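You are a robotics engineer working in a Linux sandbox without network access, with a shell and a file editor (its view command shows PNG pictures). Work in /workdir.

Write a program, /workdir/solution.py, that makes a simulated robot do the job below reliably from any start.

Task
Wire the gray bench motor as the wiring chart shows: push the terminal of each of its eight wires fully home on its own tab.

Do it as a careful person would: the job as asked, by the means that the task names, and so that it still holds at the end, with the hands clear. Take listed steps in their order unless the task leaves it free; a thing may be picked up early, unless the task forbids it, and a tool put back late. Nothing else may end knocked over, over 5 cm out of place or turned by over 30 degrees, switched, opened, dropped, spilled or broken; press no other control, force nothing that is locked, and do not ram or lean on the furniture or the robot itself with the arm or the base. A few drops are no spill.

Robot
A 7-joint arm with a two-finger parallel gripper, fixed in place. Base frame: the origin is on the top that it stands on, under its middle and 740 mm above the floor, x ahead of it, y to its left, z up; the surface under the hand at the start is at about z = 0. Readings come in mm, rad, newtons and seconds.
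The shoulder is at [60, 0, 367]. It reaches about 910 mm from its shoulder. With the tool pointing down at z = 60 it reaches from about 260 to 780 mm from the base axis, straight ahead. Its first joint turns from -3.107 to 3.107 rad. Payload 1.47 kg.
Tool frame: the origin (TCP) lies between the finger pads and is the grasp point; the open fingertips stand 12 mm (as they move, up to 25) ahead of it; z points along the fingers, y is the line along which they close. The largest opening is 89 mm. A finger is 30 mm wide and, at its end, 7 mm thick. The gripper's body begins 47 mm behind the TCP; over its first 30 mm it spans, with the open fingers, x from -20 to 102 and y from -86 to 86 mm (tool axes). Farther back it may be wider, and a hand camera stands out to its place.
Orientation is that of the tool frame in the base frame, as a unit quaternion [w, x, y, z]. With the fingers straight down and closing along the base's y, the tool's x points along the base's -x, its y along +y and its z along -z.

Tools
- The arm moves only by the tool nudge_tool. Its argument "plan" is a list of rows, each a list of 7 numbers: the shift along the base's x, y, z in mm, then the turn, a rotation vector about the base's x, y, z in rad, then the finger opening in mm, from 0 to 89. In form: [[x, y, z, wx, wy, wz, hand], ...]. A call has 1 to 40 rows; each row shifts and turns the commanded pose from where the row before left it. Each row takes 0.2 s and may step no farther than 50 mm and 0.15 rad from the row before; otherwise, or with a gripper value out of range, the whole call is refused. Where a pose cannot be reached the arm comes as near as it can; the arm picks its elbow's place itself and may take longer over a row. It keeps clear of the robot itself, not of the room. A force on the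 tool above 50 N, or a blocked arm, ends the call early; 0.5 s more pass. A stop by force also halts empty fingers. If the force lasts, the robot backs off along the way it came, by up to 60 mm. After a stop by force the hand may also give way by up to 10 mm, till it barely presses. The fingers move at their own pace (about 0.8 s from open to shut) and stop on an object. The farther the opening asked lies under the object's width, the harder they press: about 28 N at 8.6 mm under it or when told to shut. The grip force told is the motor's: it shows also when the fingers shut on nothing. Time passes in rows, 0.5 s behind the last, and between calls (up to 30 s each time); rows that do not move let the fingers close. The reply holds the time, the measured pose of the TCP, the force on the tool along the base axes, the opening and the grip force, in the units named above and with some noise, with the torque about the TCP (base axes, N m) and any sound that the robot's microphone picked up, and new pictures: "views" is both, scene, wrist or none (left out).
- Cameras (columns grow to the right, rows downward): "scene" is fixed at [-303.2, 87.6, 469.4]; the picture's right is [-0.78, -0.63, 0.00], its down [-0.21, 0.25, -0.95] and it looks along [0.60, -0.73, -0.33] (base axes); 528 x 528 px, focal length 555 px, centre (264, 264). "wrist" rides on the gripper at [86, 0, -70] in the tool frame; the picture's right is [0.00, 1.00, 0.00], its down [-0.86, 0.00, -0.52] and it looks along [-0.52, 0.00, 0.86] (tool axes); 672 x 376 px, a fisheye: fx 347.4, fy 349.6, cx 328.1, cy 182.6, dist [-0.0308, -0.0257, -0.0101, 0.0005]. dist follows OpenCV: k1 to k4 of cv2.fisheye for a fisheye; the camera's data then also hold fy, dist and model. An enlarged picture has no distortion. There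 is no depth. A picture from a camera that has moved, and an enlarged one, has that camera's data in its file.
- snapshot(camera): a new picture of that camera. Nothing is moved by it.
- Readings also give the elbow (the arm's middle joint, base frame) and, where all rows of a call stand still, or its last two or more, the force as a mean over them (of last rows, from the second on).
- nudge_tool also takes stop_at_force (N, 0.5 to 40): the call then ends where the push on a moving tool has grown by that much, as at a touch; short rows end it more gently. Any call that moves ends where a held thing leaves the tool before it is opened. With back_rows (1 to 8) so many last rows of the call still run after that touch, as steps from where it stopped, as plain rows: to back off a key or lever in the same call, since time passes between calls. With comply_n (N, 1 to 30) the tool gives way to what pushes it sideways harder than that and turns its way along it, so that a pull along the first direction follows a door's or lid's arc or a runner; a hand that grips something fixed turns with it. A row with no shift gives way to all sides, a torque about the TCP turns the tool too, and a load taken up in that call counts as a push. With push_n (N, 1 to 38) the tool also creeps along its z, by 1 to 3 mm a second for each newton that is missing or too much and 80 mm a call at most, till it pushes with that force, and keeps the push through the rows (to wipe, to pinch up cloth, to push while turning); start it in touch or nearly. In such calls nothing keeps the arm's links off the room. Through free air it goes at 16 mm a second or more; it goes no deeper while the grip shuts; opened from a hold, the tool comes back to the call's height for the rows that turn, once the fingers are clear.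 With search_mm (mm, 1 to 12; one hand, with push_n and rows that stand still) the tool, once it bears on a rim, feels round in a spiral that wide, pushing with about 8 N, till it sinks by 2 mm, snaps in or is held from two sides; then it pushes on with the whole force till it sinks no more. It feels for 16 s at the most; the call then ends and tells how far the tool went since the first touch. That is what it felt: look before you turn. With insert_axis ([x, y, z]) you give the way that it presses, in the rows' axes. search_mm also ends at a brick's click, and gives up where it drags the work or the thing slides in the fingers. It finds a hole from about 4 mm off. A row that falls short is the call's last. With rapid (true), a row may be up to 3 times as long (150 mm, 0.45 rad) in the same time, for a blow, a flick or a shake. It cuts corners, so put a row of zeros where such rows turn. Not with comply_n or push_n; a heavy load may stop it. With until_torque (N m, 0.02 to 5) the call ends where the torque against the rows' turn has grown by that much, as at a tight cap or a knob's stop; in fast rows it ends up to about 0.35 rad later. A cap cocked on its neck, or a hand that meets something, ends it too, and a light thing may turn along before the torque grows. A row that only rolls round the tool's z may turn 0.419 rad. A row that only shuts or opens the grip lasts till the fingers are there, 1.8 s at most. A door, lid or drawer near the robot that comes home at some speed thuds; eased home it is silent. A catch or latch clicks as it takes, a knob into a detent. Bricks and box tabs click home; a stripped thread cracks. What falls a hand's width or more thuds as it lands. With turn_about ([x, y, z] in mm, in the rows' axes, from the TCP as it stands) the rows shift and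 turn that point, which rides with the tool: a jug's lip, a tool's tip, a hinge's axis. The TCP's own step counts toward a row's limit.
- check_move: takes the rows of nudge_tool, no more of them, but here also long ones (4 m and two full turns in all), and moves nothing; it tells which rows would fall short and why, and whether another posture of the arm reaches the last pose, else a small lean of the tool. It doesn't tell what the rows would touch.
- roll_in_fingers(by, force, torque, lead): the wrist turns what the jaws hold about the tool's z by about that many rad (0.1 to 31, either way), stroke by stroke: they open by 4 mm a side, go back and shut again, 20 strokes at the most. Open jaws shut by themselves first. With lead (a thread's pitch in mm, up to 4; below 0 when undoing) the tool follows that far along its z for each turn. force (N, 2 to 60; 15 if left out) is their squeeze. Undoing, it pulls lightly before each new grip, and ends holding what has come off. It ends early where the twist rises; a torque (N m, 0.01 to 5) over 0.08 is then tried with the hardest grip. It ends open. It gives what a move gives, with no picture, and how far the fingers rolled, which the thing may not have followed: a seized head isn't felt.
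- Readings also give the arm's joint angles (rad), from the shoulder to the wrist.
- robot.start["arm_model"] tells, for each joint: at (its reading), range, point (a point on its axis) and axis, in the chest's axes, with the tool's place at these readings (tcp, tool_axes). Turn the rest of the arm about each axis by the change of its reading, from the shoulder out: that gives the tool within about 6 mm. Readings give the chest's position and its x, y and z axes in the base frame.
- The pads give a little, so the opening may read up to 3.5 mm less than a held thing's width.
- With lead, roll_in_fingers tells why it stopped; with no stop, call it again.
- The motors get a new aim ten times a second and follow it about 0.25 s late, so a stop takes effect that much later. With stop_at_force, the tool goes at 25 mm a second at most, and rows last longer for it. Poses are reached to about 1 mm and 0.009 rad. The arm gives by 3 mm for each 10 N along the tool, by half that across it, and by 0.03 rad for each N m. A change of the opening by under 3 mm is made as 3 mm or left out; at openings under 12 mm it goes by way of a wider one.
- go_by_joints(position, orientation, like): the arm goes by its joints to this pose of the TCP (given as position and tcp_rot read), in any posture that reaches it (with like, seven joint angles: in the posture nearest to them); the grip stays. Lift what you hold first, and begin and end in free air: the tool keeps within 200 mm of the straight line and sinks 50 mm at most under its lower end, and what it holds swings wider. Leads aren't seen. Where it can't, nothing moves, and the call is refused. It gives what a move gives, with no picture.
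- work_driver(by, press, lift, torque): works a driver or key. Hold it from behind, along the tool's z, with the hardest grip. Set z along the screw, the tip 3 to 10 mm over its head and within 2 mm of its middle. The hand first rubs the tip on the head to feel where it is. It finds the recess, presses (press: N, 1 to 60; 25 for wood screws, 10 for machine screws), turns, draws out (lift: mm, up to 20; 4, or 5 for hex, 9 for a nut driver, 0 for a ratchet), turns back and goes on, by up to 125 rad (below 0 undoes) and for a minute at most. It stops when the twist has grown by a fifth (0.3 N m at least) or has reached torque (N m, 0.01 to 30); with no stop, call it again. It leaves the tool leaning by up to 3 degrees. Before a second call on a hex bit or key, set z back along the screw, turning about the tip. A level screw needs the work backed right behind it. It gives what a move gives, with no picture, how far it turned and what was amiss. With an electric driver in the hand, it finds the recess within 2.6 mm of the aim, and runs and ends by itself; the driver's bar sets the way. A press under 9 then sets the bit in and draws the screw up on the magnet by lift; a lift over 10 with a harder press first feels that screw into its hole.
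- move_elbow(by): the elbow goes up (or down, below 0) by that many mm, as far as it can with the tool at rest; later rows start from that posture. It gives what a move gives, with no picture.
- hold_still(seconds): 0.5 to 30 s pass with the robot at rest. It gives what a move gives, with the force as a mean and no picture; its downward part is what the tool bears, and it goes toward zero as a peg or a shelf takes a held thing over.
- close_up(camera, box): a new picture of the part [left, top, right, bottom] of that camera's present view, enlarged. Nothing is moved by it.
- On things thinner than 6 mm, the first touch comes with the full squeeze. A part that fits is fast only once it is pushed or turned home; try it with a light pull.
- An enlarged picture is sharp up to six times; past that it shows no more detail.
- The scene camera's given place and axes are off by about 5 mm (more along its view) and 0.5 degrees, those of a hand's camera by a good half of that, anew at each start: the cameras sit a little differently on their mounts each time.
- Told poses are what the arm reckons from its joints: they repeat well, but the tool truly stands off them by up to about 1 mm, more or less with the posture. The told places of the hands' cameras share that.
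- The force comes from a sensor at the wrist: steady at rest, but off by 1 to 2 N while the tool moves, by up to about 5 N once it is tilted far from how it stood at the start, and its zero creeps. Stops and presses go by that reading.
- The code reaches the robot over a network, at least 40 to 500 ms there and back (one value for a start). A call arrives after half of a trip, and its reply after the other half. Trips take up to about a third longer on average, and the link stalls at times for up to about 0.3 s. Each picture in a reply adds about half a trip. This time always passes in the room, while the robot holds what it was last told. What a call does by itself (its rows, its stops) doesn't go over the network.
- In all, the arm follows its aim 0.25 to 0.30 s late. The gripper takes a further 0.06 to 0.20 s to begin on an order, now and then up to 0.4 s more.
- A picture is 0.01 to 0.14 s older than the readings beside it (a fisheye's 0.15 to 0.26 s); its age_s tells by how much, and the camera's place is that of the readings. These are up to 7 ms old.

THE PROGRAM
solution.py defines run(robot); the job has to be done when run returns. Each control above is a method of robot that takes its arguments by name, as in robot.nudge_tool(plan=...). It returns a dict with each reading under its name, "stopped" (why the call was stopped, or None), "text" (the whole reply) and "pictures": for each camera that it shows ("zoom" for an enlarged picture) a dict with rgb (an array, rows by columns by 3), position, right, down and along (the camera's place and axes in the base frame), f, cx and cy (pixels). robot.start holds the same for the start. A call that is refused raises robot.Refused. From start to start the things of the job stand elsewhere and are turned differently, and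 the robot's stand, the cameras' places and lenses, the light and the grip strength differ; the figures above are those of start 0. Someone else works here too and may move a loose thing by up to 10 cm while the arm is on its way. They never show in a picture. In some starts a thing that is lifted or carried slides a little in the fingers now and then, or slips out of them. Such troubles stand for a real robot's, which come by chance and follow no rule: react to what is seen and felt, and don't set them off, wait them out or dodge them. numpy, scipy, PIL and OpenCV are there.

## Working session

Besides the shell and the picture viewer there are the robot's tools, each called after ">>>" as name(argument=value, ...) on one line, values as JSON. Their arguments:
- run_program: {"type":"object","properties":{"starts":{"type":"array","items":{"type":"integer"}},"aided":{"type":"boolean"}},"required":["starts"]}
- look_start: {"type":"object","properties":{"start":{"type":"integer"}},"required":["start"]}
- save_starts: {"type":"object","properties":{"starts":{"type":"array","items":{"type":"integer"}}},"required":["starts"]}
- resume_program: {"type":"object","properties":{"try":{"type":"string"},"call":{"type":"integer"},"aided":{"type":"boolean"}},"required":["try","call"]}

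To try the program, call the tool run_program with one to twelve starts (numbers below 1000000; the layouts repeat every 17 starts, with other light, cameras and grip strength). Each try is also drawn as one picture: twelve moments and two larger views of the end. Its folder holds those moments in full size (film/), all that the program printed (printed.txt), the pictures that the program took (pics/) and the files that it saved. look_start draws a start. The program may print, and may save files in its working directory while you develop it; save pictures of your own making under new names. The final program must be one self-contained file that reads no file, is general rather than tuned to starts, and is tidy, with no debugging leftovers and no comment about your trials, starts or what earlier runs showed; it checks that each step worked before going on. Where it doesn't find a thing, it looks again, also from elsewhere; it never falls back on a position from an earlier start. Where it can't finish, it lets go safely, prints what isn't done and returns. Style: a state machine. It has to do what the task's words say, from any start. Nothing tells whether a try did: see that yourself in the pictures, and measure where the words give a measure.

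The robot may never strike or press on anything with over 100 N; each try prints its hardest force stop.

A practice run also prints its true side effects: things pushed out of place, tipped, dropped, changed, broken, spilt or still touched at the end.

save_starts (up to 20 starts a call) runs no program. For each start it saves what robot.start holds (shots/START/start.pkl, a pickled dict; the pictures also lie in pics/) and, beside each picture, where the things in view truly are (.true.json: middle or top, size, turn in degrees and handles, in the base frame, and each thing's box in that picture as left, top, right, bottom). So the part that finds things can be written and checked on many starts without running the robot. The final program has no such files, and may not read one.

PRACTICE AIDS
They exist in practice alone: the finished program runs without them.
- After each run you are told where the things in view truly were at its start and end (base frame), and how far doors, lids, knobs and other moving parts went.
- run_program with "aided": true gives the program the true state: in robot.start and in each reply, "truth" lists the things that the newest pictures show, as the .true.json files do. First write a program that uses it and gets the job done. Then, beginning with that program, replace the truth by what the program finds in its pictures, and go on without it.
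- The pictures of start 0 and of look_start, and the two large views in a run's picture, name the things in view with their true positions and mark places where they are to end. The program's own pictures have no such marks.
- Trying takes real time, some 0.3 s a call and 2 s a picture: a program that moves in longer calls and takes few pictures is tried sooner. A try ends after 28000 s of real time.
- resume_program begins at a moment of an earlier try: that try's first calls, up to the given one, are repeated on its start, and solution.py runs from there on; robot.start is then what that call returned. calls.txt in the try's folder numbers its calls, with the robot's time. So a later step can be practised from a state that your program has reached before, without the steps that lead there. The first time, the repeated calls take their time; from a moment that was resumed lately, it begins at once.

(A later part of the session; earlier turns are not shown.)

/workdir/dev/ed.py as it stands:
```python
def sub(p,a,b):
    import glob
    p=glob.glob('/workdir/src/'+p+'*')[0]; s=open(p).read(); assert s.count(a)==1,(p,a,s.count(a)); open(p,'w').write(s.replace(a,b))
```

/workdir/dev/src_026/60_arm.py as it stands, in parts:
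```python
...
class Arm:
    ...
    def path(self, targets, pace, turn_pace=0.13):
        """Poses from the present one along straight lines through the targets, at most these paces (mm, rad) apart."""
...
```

```bash
cd /workdir; ls; wc -l src/*; cat dev/build.sh; cat src/70_job.py
```

```text
__pycache__
dev
pics
runs
shots
solution.py
src
start0
v
  248 src/10_model.py
  141 src/20_motor.py
   74 src/30_colours.py
  244 src/40_terminals.py
  263 src/50_plan.py
  185 src/60_arm.py
  542 src/70_job.py
    2 src/90_run.py
 1699 total
#!/bin/bash
# build.sh dev [extra.py] | final
cd /workdir
if [ "$1" = final ]; then cat src/*.py | grep -v '#DEV' > solution.py; else cat src/*.py dev/devtail.py $2 > solution.py; fi
python -m py_compile solution.py && wc -l solution.py
# ---------------------------------------------------------------- the job

TRAVEL_HEIGHT = 450.0
BOARD = corners((-10, 0, -62, 72, 45, 108))
WIRED_BOARD = corners((-35, 0, -62, 72, 45, 108))
BENCH = corners((-236, 0, -150, 150, 0, 20))
CHART = corners((215, 290, -190, 200, 150, 345))
FINGERS = corners((-15, 15, -20, 20, -10, 25))
BOARD_POSES = [Pose([-110, 0, 200], facing(0)), Pose([-75, -45, 120], facing(35)), Pose([-75, 55, 120], facing(-35)),
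               Pose([-50, 5, 100], facing(0)), Pose([-55, 5, 90], facing(0, 25))]
FINGER_POSES = [Pose([x, y, 200], facing(0, -20)) for x, y in ((-150, 0), (-162, 23), (-139, -17))]
CHART_POSES = [Pose([-170, 0, 300], facing(0, 45)), Pose([-210, 0, 360], facing(0, 40)),
               Pose([-130, 30, 260], facing(-4, 55))]
SURVEY_POSES = [Pose([-52, -85, 220], facing(0, -25)), Pose([-52, 85, 220], facing(0, -25)),
                Pose([-195, 0, 195], facing(0, 7))]
SURVEY_SHIFTS = [(0, 0, 0), (-20, -160, 0), (-20, 160, 0), (-130, -70, 0), (-130, 90, 0), (-10, 0, 40)]
INSPECTION_POSES = [Pose([-60, -50, 150], facing(35)), Pose([-60, 60, 150], facing(-35)),
                    Pose([-20, 0, 190], facing(0, -15))]
WIRING_ORDER = [2, 3, 1, 0, 5, 4, 6, 7]       # the lower row first, and in each row the inner wires first
PLUG, MOVE, FETCH = 'plug in', 'lay elsewhere', 'draw out by its wire'      # what a terminal is taken for
TRIES_PER_WIRE = 12
RESEATS_PER_WIRE = 2
HITCHES = 16
DEAD_ENDS = 3
PUSH_LIMIT = 30.0
PUSH_HEIGHTS = (0.4, 1.5, 0.4, -1.0)
PUSH_STEP = np.array([3.5, 0, 0.7])           # it rises, since the arm sags as it pushes


class GiveUp(Exception):
    """The job cannot be finished."""


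class Job:
    """The state machine: each state is a method that returns the next one."""

    def __init__(self, robot):
        self.robot, self.arm = robot, Arm(robot)
        self.palette = self.table = self.bench = None
        self.searches = self.dead_ends = 0
        self.seated = set()         # the tabs onto which a terminal was pushed
        self.inspected = set()      # those that were looked at afterward
        self.confirmed = set()      # those that were then seen to be fully home
        self.carried = set()        # the tabs whose wire was taken over the others and not laid back
        self.loose = {}             # tab: pose of its terminal, as last seen
        self.tries = Counter()      # tab: times that the hand went for its terminal
        self.moves = Counter()      # tab: times that its terminal was laid down elsewhere
        self.jams = Counter()       # tab: times that its terminal did not go on
        self.reseats = Counter()    # tab: times that its terminal was pushed once more
        self.failures = Counter()   # (tab, kind of grasp): failures since the terminal was last moved
        self.grasps = {}            # tab: the grasp by which its terminal was last taken off the table
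        self.tab = self.purpose = self.grasp = self.hold = self.home = self.skew = None

    def run(self):
        state, hitches = self.find_motor, 0
        while state:
            note('==', state.__name__, self.tab)  #DEV
            try:
                state = state()
            except (Blocked, self.robot.Refused, GiveUp) as trouble:
                note('BLOCKED', trouble)  #DEV
                hitches += 1
                if isinstance(trouble, GiveUp) or hitches > HITCHES or self.palette is None:
                    print(f'Stopping: {trouble}')
                    state = self.give_up
                elif not self.holding or state == self.put_back:
                    state = self.let_go
                else:
                    state = self.put_back if state == self.set_down else self.set_down

    @property
    def holding(self):
        return self.hold is not None and self.arm.width > self.arm.opening + 2.5

    def give_up(self):
        for step in [self.set_down] * self.holding + [self.let_go, self.withdraw]:
            with contextlib.suppress(Blocked, self.robot.Refused):
                step()
        return self.report

    def report(self):
        for tab, name in enumerate(TAB_NAMES):
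            if tab not in self.seated:
                print(f'Not done: the {name} tab has no wire.')
            elif tab not in self.confirmed:
                print(f'Not sure: the terminal on the {name} tab was not seen to be fully home.')
        if len(self.confirmed) == len(TABS):
            print('All eight terminals are home.')

    # -- getting to know the bench

    def travel(self, place, yaw, tilt):
        """Goes high over everything on the bench, round the base, to a place in the base frame."""
        arm = self.arm
        first, last = bearing(arm.pose.p), bearing(place)
        radius = np.clip(min(np.linalg.norm(arm.pose.p[:2]), np.linalg.norm(place[:2])), 330, 480)
        arc = [Pose(turn('z', angle) @ [radius, 0, TRAVEL_HEIGHT], facing(yaw + angle - last))
               for angle in np.linspace(first, last, int(abs(last - first) / 20) + 2)]
        with contextlib.suppress(Blocked):
            arm.move(arc[0], opening=89.0)
        arm.raise_elbow()
        with contextlib.suppress(Blocked):
            arm.move(*arc, Pose([*place[:2], TRAVEL_HEIGHT], facing(yaw, tilt)))

    def board_near(self, place):
        """Looks at a place from several sides for the terminal board."""
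        for side in np.roll((55, -55, 0), self.searches):
            eye = np.r_[place, 0] - turn('z', bearing(place) + side) @ [190, 0, 0]
            yaw = bearing(place) + (65 if side >= 0 else -65)
            self.travel(eye - facing(yaw, -20) @ self.arm.eye.p, yaw, -20)
            frame = find_board(self.arm.look(np.r_[place, 0] + corners((-170, 170, -170, 170, 50, 50))))
            if frame:
                return frame
        return None

    def find_motor(self):
        arm, views, tried = self.arm, [], []
        arm.frame = Pose()
        ahead = bearing(arm.pose.p)
        for angle in (None, 0, -55, 55, -110, 110):
            if angle is not None:
                angle = float(np.clip(ahead + angle, -150, 150))
                self.travel(turn('z', angle) @ [400, 0, 0], angle + 75, -20)
                arm.rest()
            for camera in ('scene', 'wrist'):
                views.append(arm.view(self.robot.snapshot(camera=camera)['pictures'][camera]))
            for place in wire_fans(views):
                if all(np.linalg.norm(place - earlier) > 60 for earlier in tried):
                    tried.append(place)
                    frame = self.board_near(place)
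                    if frame:
                        arm.frame = frame
                        return self.calibrate
        raise GiveUp('the motor was not found')

    def calibrate(self):
        """Measures the place of the tabs and, with it, how the wrist camera sits."""
        arm, calibration, sightings, fingers = self.arm, Calibration(self.arm.frame), 0, []
        arm.move(BOARD_POSES[0].at_height(380))
        arm.raise_elbow()
        for pose in BOARD_POSES:
            sightings += calibration.add_board(arm.as_told(arm.look_from(pose, BOARD)))
            arm.frame, arm.mount = calibration.frame, calibration.mount
            if not sightings:
                break
        for pose in FINGER_POSES:
            arm.move(arm.within_reach(pose), opening=17.0)
            arm.rest()
            fingers.append(arm.as_told(arm.zoom(FINGERS)))
        if sightings >= 3 and calibration.add_fingers(fingers):
            arm.frame, arm.mount = calibration.frame, calibration.mount
            self.table = np.median(arm.look(BENCH).rgb.reshape(-1, 3), axis=0)
            return self.read_chart
        self.searches += 1
        if self.searches == 3:
            raise GiveUp('the tabs could not be measured')
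        arm.move(BOARD_POSES[0].at_height(TRAVEL_HEIGHT), opening=89.0)
        arm.rest()
        return self.find_motor

    def read_chart(self):
        for pose in CHART_POSES:
            chart = read_swatches(self.arm.look_from(pose, CHART))
            if chart:
                self.palette = Palette(*chart, self.table)
                return self.survey
        raise GiveUp('the chart could not be read')

    # -- choosing a terminal

    @property
    def due(self):
        """The tabs that may be wired next."""
        waiting = [tab for tab in WIRING_ORDER if tab not in self.seated]
        return [tab for tab in waiting if is_upper(tab) == is_upper(waiting[0])]

    def survey(self):
        """Finds the loose terminals, also any that has come off its tab again."""
        aside = np.array([-6, 10 * (-1) ** self.dead_ends, 0]) * self.dead_ends
        for shift in SURVEY_SHIFTS:
            region = BENCH + [*shift[:2], 0]
            views = [self.arm.look_from(pose.shifted(shift + aside), region) for pose in SURVEY_POSES]
            self.arm.raise_elbow()
            self.bench = Survey(views, self.palette, region)
            found = {tab: self.bench.terminal(tab) for tab in WIRING_ORDER}
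            self.seated -= {tab for tab, (pose, agreement) in found.items()
                            if agreement > 0.55 and np.linalg.norm(pose.p - seat(tab).p) > 15}
            self.loose = {tab: pose for tab, (pose, _) in found.items() if pose and tab not in self.seated}
            note('loose', {tab: (*pose.p.round().astype(int).tolist(), *np.round(attitude(pose)).astype(int).tolist()) for tab, pose in self.loose.items()})  #DEV
            if any(tab in self.loose or tab in self.carried for tab in self.due):
                return self.choose
        raise GiveUp('a terminal was not found')

    def neighbours(self, tab):
        """The poses of all the other terminals."""
        poses = {**self.loose, **{other: seat(other) for other in self.seated}}
        return [pose for other, pose in poses.items() if other != tab]

    def wired_before(self, tab):
        """The poses that the terminals of the row below will have."""
        return [seat(other) for other in WIRING_ORDER if is_upper(other) < is_upper(tab)]

    def wires(self, tab):
        """Points of the terminal's own wire, and of all the others."""
        own = self.bench.points[tab]
        if tab in self.loose:
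            own = own[np.linalg.norm(own[:, :2] - self.loose[tab].p[:2], axis=1) > 17]
        return own, np.vstack([wire for other, wire in enumerate(self.bench.points) if other != tab])

    @property
    def loops(self):
        """Points of the wires that hang from the tabs, unless the chosen wire runs over them."""
        on_top = self.tab in self.carried or self.loose[self.tab].p[2] > HANGING + 2
        points = np.vstack([np.empty((0, 3)), *(self.bench.points[tab] for tab in self.seated if not on_top)])
        return points[points[:, 2] > HANGING]

    def possible_grasps(self, tab, purpose):
        terminal = self.loose.get(tab)
        if purpose == FETCH:
            return wire_grasps(self.bench.points[tab])
        if terminal is None:
            return []
        if purpose == PLUG:
            return side_grasps(terminal, (21.0, 25.5) if is_upper(tab) else (25.5,))
        return [*side_grasps(terminal, (18.0, 25.5, -4.0), (-32, -22, -12, 12, 22, 32)), *end_grasps(terminal)]

    def best_grasp(self, tab, purpose):
        """The best grasp for this purpose, or None if there is no room for any."""
        grasps = [grasp for grasp in self.possible_grasps(tab, purpose) if abs(self.arm.twist(grasp.tool)) < 155]
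        if not grasps:
            return None
        points, middle = obstacles(self.neighbours(tab)), np.mean([grasp.tool.p for grasp in grasps], axis=0)
        own, foreign = (near(wire, middle, 70) for wire in self.wires(tab))
        for grasp in grasps:
            grasp.cost += crowding(grasp, own, foreign) + 90 * self.failures[tab, grasp.kind]
            grasp.cost += 0.05 * abs(self.arm.twist(grasp.tool))

        def with_room():
            for grasp in sorted(grasps, key=lambda grasp: grasp.cost):
                room = clearance(grasp.tool, grasp.opening, points)
                if room >= CLEARANCE and (purpose != PLUG or plugging_tool(tab, grasp.hold, points)):
                    grasp.cost += 12 * max(5 - room, 0)
                    yield grasp
        grasps = sorted(itertools.islice(with_room(), 40), key=lambda grasp: grasp.cost)
        tool = self.arm.first_in_reach(grasp.tool for grasp in grasps)
        return next((grasp for grasp in grasps if grasp.tool is tool), None)

    def choose(self):
        """Picks the next terminal to plug in or, where it has no room for that, to lay down elsewhere."""
        tabs = [tab for tab in WIRING_ORDER if self.tries[tab] < TRIES_PER_WIRE]
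        due = [tab for tab in tabs if tab in self.due]
        options = [(tab, MOVE, 200) for tab in tabs if tab in self.loose and tab not in due and self.gets_shut_in(tab)]
        for tab in self.carried.intersection(due):
            options += [(tab, PLUG, 130), (tab, MOVE, 90), (tab, FETCH, 300)]
        for limit, tab in itertools.product((170, 350, np.inf), due):
            # A terminal that is hard to take is not put off, since the other wires would shut it in.
            patience = 60 + 75 * (self.failures[tab, 'sides'] + self.failures[tab, 'ends']) - 40 * self.moves[tab]
            options += [(tab, PLUG, limit + 120 * self.moves[tab]), (tab, MOVE, limit + patience),
                        (tab, FETCH, limit - 200)]
        best_grasp = lru_cache(self.best_grasp)
        for tab, purpose, limit in options:
            grasp = limit > 0 and best_grasp(tab, purpose)
            note('plan', tab, purpose, limit, dev_grasp(grasp))  #DEV
            if grasp and grasp.cost < limit:
                self.tab, self.purpose, self.grasp = tab, purpose, grasp
                return self.approach_wire if purpose == FETCH else self.approach
        self.dead_ends += 1
        if self.dead_ends > DEAD_ENDS:
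            raise GiveUp('no way was found to take a terminal')
        return self.survey

    def gets_shut_in(self, tab):
        """Whether a terminal of the upper row had better be moved before the lower row is wired."""
        terminal = self.loose[tab]
        free = lies_free(terminal, tab, obstacles(self.wired_before(tab)), (0, 4, -4))
        return self.tries[tab] < 3 and (not free or under_loops(terminal) > 8 * self.moves[tab])

    # -- taking it

    def approach(self):
        """Looks at the chosen terminal from close by and plans the grasp again from that."""
        arm, tab = self.arm, self.tab
        self.tries[tab] += 1
        low, high = way_out(self.grasp.tool)
        arm.move(high, opening=self.grasp.opening)
        arm.move(low, careful=True)
        view = arm.look(self.loose[tab].p + corners((-38, 38, -38, 38, 0, 0)))
        terminal = self.bench.refine(tab, self.loose[tab], view)
        if terminal is None:
            return self.withdraw
        self.loose[tab] = terminal
        self.bench.narrow(view)
        self.grasp = self.purpose == PLUG and self.best_grasp(tab, PLUG)
        if not self.grasp:
            self.purpose, self.grasp = MOVE, self.best_grasp(tab, MOVE)
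        note('replan', tab, self.purpose == PLUG, dev_grasp(self.grasp))  #DEV
        if not self.grasp:
            return self.withdraw
        if np.linalg.norm(turn_between(low.R, self.grasp.tool.R)) > 0.3:
            arm.move(high, way_out(self.grasp.tool)[1])
        return self.part_wires

    def approach_wire(self):
        """Comes down to just above the place at which the chosen terminal's wire is to be pinched."""
        tool = self.grasp.tool
        self.tries[self.tab] += 1
        note('replan', self.tab, False, dev_grasp(self.grasp))  #DEV
        low, high = way_out(tool)
        self.arm.move(high, opening=self.grasp.opening)
        self.arm.move(low, tool @ Pose([0, 0, -12]), careful=True)
        dev_look(self)  #DEV
        return self.pick

    def part_wires(self):
        """Comes down to just above the terminal, pushing aside the wires that hang over it."""
        arm, grasp = self.arm, self.grasp
        way = sweep(grasp, self.loose[self.tab], self.loops, obstacles(self.neighbours(self.tab)))
        if way:
            start, end = way
            note('sweep', start.p - end.p)  #DEV
            low, high = way_out(start)
            arm.move(way_out(grasp.tool)[1], high)
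            arm.grip(SHUT)
            arm.move(low, start, end, careful=True)
            arm.grip(grasp.opening)
            dev_look(self)  #DEV
        else:
            arm.move(way_out(grasp.tool)[0], grasp.tool @ Pose([0, 0, -12]), opening=grasp.opening, careful=True)
        return self.pick

    def pick(self):
        """Comes down round the terminal, feeling for the table, and shuts the fingers."""
        arm, grasp = self.arm, self.grasp
        self.failures[self.tab, grasp.kind] += 1
        arm.rest()
        if grasp.kind == 'ends' or finger_height(grasp.tool, grasp.opening) > 1.2:
            # Bearing down a little keeps the wire from lifting a finger over the barrel.
            arm.feel(grasp.tool.shifted([0, 0, -1.2 * (grasp.kind == 'ends')]), 8, 2)
        else:
            if not arm.feel(grasp.tool.shifted([0, 0, 1.5]), 4, 3):
                arm.feel(grasp.tool.shifted([0, 0, -3.5]), 3, 0.5)
            arm.nudge([0, 0, FLOOR_GAP])
        note('down', arm.pose.p - grasp.tool.p)  #DEV
        middle = grasp.tool(grasp.hold.p)
        if arm.pose.inverse()(middle)[2] > fingertip(2 * HALF_WIDTH) + 1.1:
            return self.withdraw
        arm.grip(2 * HALF_LENGTH - 5 if grasp.kind == 'ends' else 0.0)
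        if not grasp.fits(arm.width):
            return self.let_go
        if self.purpose == FETCH:
            return self.draw_out
        self.hold = Pose([grasp.hold.p[0], 0, arm.pose.inverse()(middle)[2]], grasp.hold.R)
        self.grasps[self.tab] = grasp
        return self.lift if self.purpose == PLUG else self.set_down

    def draw_out(self):
        """Drags the terminal away from the motor by its wire, as far as that has slack."""
        arm, start = self.arm, self.arm.pose
        arm.feel(start.shifted([-10, 0, 20]), 3)
        if arm.feel(start.shifted([-80, 0, 25]), 3, 3):
            arm.nudge([6, 0, 0])
        arm.feel(arm.pose.shifted([0, 0, 8 - finger_height(arm.pose, 17)]), 3)
        self.failures[self.tab, 'sides'] = self.failures[self.tab, 'ends'] = 0
        return self.let_go

    def resting_tools(self):
        """Places for the hand at which the terminal that it holds comes to lie free, the best first."""
        tab, terminal, opening = self.tab, self.loose[self.tab], self.grasp.opening
        others = self.neighbours(tab)
        now, later = obstacles(others), obstacles(others + self.wired_before(tab))

        def extra_cost(pose):
            unmoved = self.purpose != PLUG and np.linalg.norm(pose.p - terminal.p) < 12 * (1 + self.moves[tab])
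            return 100 * unmoved + 8 * is_upper(tab) * max(under_loops(pose) + 12, 0)
        for pose in resting_places(terminal, *self.wires(tab), now[len(MOTOR_POINTS):], extra_cost):
            # The wire's spring turns the terminal and draws it back a little when it is let go.
            back = pose.p + 4 * unit(terminal.p - pose.p)
            sprung = [pose] + [lying(back, attitude(pose)[0] + error) for error in (-10, 10)]
            tool = laying_tool(pose, self.hold, opening)
            if (abs(self.arm.twist(tool)) < 160 and all(lies_free(spot, tab, later) for spot in sprung)
                    and clearance(tool, opening, now) >= 2 * CLEARANCE):
                note('rest', pose.p, round(attitude(pose)[0]))  #DEV
                yield tool

    def set_down(self):
        arm = self.arm
        rest = arm.first_in_reach(self.resting_tools()) or self.grasp.tool
        height = max(arm.pose.p[2] + 12, (TABS[self.tab, 2] + 50) * (self.tab in self.carried))
        arm.move(raised_to(arm.pose, height), raised_to(rest, height), rest @ Pose([0, 0, -8]), careful=True)
        arm.feel(rest, 4, 3)
        if self.holding:
            self.carried.discard(self.tab)
        self.moves[self.tab] += 1
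        self.failures[self.tab, 'sides'] = self.failures[self.tab, 'ends'] = 0
        return self.let_go

    def put_back(self):
        """Returns to where the terminal was taken, which slackens whatever wire holds the hand back."""
        self.arm.feel(raised_to(self.grasp.tool, self.arm.pose.p[2]), 6)
        self.arm.feel(self.grasp.tool, 4, 3)
        return self.let_go

    def let_go(self):
        arm = self.arm
        arm.grip(max(17.0, arm.opening, arm.width + 6 * (arm.opening < arm.width - 1)))
        self.hold = None
        return self.withdraw

    def withdraw(self):
        arm = self.arm
        if arm.pose.p[2] < CLEAR_HEIGHT - 10:
            low, high = way_out(arm.pose)
            arm.move(low if low.p[2] < CLEAR_HEIGHT and arm.reaches(low) else high, careful=True)
            arm.move(high)
        row_done = len(self.due) == 4 and self.seated != self.inspected
        return self.inspect if row_done or not self.due else self.survey

    # -- plugging it in

    def check_hold(self, then):
        """Measures how the terminal sits in the fingers, and goes on only if it can be plugged in like that."""
        arm = self.arm
        view = arm.look((arm.pose @ self.hold)(corners((-26, 24, -17, 17, -6, 6))))
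        if not self.holding:
            return self.let_go
        hold = measure_hold(view, self.hold)
        note('hold', self.hold.p, hold and hold.p, arm.width, dev_truth(self, view))  #DEV
        if hold is None:
            return self.set_down
        self.hold, self.home = hold, plugging_tool(self.tab, hold, obstacles(self.neighbours(self.tab)))
        return then if self.home else self.set_down

    def lift(self):
        """Draws the terminal out from under the wires that hang there, so that none of them is taken along."""
        raised = self.arm.pose @ Pose([0, 0, -8])
        aside = sidestep(raised, self.loops, obstacles(self.neighbours(self.tab)), 58, 46)
        note('sidestep', aside.p - raised.p)  #DEV
        self.arm.move(raised, aside, aside @ Pose([0, 0, -22]), careful=True)
        return self.check_hold(self.carry)

    def carry(self):
        """Takes the terminal high over the other wires to just before its tab."""
        arm, home = self.arm, self.home
        self.carried.add(self.tab)
        over = home.shifted([-48, 0, 28])
        if arm.pose.p[0] < -90:
            # Far from the motor the wire has no slack for going straight up.
            raised = arm.pose.shifted((over.p - arm.pose.p) * [0.25, 0.25, 1])
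        else:
            raised = arm.pose @ Pose([0, 0, arm.pose.p[2] - over.p[2]])
        arm.move(raised, over, home.shifted([-28, 0, 20]), home.shifted([-21, 0, 0]), careful=True)
        return self.check_hold(self.push)

    def press(self, home):
        """Pushes in steps, giving way to the sides, till the terminal snaps on; returns whether it then holds."""
        arm = self.arm
        arm.nudge(home.p - arm.pose.p)
        aim, lean, snapped = home.p, np.zeros(3), False
        for _ in range(12):
            snapped, force = snapped or 'snap' in str(arm.reading.get('heard')), arm.force
            short = home.p[0] - arm.pose.p[0]
            if -force[0] > (16 if snapped else 12 if short > 8.5 else PUSH_LIMIT) or short < -6:
                break
            step, error = PUSH_STEP + force * [0, 0.3, 0.3], turn_between(arm.pose.R, home.R)
            arm.nudge(step, 1.5, error)
            aim, lean = aim + step, lean + error
        arm.nudge(arm.pose.p - aim, 4, -lean)
        short = home.p[0] - arm.pose.p[0]
        before, zero = arm.pose.p[0], arm.force[0]
        arm.nudge([-3.5, 0, 0], 4)
        pull, given = arm.force[0] - zero, before - arm.pose.p[0]
        note('pushed', snapped, arm.pose.p - home.p, 'pull', round(pull, 1), round(given, 1), arm.force)  #DEV
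        arm.nudge([3.5, 0, 0], 4)
        return pull > 2 and given < 1 and (short < 4 if snapped else abs(short) < 1.5)

    def push(self):
        """Pushes the terminal onto its tab; one that jams is tried from another height, or taken anew."""
        arm, tab = self.arm, self.tab
        home = self.home.shifted([0, 0, PUSH_HEIGHTS[self.jams[tab] % len(PUSH_HEIGHTS)]])
        arm.move(home.shifted([-14, 0, 0]), careful=True)
        arm.rest()
        if self.press(home):
            self.seated.add(tab)
            return self.release
        self.jams[tab] += 1
        slid = arm.pose.p[0] > home.p[0] + 2.5
        arm.feel(self.home.shifted([-21, 0, 0]), 25)
        return self.check_hold(self.set_down if slid or self.jams[tab] % 3 == 0 else self.push)

    def release(self):
        """Lets go and leaves backward, from under the upper tabs."""
        arm = self.arm
        arm.grip(17.0)
        self.hold = None
        self.inspected.discard(self.tab)
        at = arm.pose.shifted([min(-30 - arm.pose.p[0], -4), 0, 3])
        arm.move(at, at @ Pose([0, 0, -10]), at.shifted([-20, 0, 0]) @ Pose([0, 0, -35]), careful=True)
        return self.withdraw

    # -- checking the work

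    def inspect(self):
        """Looks at the wired tabs from three sides for a terminal that sits askew or not fully home."""
        views = [self.arm.look_from(pose, WIRED_BOARD) for pose in INSPECTION_POSES]
        found = {tab: measure_seat(views, seat(tab)) for tab in sorted(self.seated)}
        depth = max(np.median([pose.p[0] for pose in found.values() if pose] or [0]), -HALF_LENGTH - 1)
        self.inspected = set(self.seated)
        self.confirmed = {tab for tab, pose in found.items() if pose and np.hypot(*attitude(pose)[:2]) < 4.5
                          and depth - pose.p[0] < (1.0 if self.reseats[tab] else 0.7)}
        for tab, pose in found.items():
            home = reseating_tool(tab, obstacles(self.neighbours(tab)))
            if tab not in self.confirmed and home and self.reseats[tab] < RESEATS_PER_WIRE:
                self.tab, self.home, self.skew = tab, home, attitude(pose)[0] if pose else 0.0
                return self.reseat
        return self.survey if self.due else self.report

    def reseat(self):
        """Takes a terminal on its tab once more, sets it straight and pushes it home."""
        arm, home, foot = self.arm, self.home, Pose(TABS[self.tab])
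        self.reseats[self.tab] += 1
        self.inspected.discard(self.tab)
        around = foot @ Pose([-1.5, 0, 0], turn('z', self.skew)) @ foot.inverse() @ home
        behind = around.shifted([-7, 0, 0])
        low, high = way_out(behind)
        arm.move(high, opening=19.0)
        arm.move(low, behind, around, careful=True)
        arm.grip(0.0)
        if arm.width < 5:
            return self.release
        arm.feel(home.shifted([-1, 0, 0]), 25)
        return self.release if self.reseats[self.tab] == 1 and self.press(home) else self.unplug

    def unplug(self):
        """Draws a terminal that will not go fully home off its tab, to plug it in anew."""
        tab = self.tab
        self.seated.discard(tab)
        self.grasp, self.purpose, self.hold = self.grasps[tab], PLUG, self.home.inverse() @ seat(tab)
        self.loose[tab] = self.grasp.tool @ self.grasp.hold
        self.arm.feel(self.home.shifted([-30, 0, 0]), 30, 3)
        return self.check_hold(self.carry)
```

```bash
cd /workdir; cat dev/ed.py; python - <<'E'
import sys; sys.path.insert(0,'dev')
from ed import sub
sub('70', "(1.0 if self.reseats[tab] else 0.7)", "(0.8 if self.reseats[tab] else 0.5)")
E
cp -r src dev/src_036; dev/build.sh dev; cat dev/devtail.py
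```

```text
def sub(p,a,b):
    import glob
    p=glob.glob('/workdir/src/'+p+'*')[0]; s=open(p).read(); assert s.count(a)==1,(p,a,s.count(a)); open(p,'w').write(s.replace(a,b))
1744 solution.py


# ---- development wrapper
import pickle as _pk, traceback as _tb, time as _tm
_LOG = open('log.txt', 'w', buffering=1)
_ST = dict(n=0, job=None, calls=0)
np.set_printoptions(suppress=True, precision=2, linewidth=200)
def note(*a):
    j = _ST['job']
    print(f"[{j.arm.reading['time_s'] if j else 0:.0f}s c{_ST['calls']}]", *a, file=_LOG)
class _Rec:
    def __init__(s, r): s._r = r; s.start = r.start; s.Refused = r.Refused; s.truth = r.start.get('truth')
    def __getattr__(s, k):
        f = getattr(s._r, k)
        def g(**kw):
            o = f(**kw); _ST['calls'] += 1
            if o.get('truth') and o.get('pictures'): s.truth = o['truth']
            if k == 'nudge_tool' and _ST['job']:
                a = _ST['job'].arm; a.reading = o; P = a.pose
                print(f"   c{_ST['calls']} n{len(kw['plan'])} w{kw['plan'][-1][6]:.0f}", P.p.round(1), f"yaw{bearing(-P.R[:,0]):.1f} tilt{np.degrees(np.arcsin(-P.R[2,0])):.1f}", 'F', a.force.round(1), o['width'], o['grip_force'], "j%.1f,%.1f,%.1f,%.1f"%tuple(o['joint angles'][k] for k in (2,4,5,6)), o.get('heard') or '', (o['stopped'] or '')[:70], file=_LOG)
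            return o
        return g
_view = Arm.zoom
def _rview(self, points):
    v = _view(self, points); _ST['n'] += 1; picture = v.picture
    _pk.dump(dict(picture=picture, camera=(v.camera.p, v.camera.R), tool=(v.tool.p, v.tool.R), opening=v.opening, frame=(self.frame.p, self.frame.R), mount=self.mount, truth=self.robot.truth), open(f"v{_ST['n']:03d}.pkl", 'wb'))
    note('view', _ST['n'])
    return v
Arm.zoom = _rview
def run(robot):
    j = Job(_Rec(robot)); _ST['job'] = j
    try:
        (DEVMAIN if 'DEVMAIN' in globals() else Job.run)(j)
    except Exception:
        note(_tb.format_exc()); print(_tb.format_exc()[-600:])
    note('END cpu', _tm.process_time())
_NAMES='yellow brown red orange black white blue green'.split()
def dev_truth(j, view):
    t=[t for t in (j.robot.truth or []) if t['name']==_NAMES[j.tab]+' spade terminal']
    if not t: return None
    return 'TRUE', (j.arm.frame @ view.tool).inverse()(t[0]['centre']), t[0]['tilt']
def dev_look(j):
    v=j.arm.look(j.arm.pose(corners((-32, 25, -40, 40, 15, 28)))); note('devlook', dev_truth(j, v))
def dev_grasp(g):
    return g and (g.kind, round(g.cost), float(g.opening), g.hold.p.round(1).tolist(), g.tool.R[:2, 2].round(2).tolist())
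```

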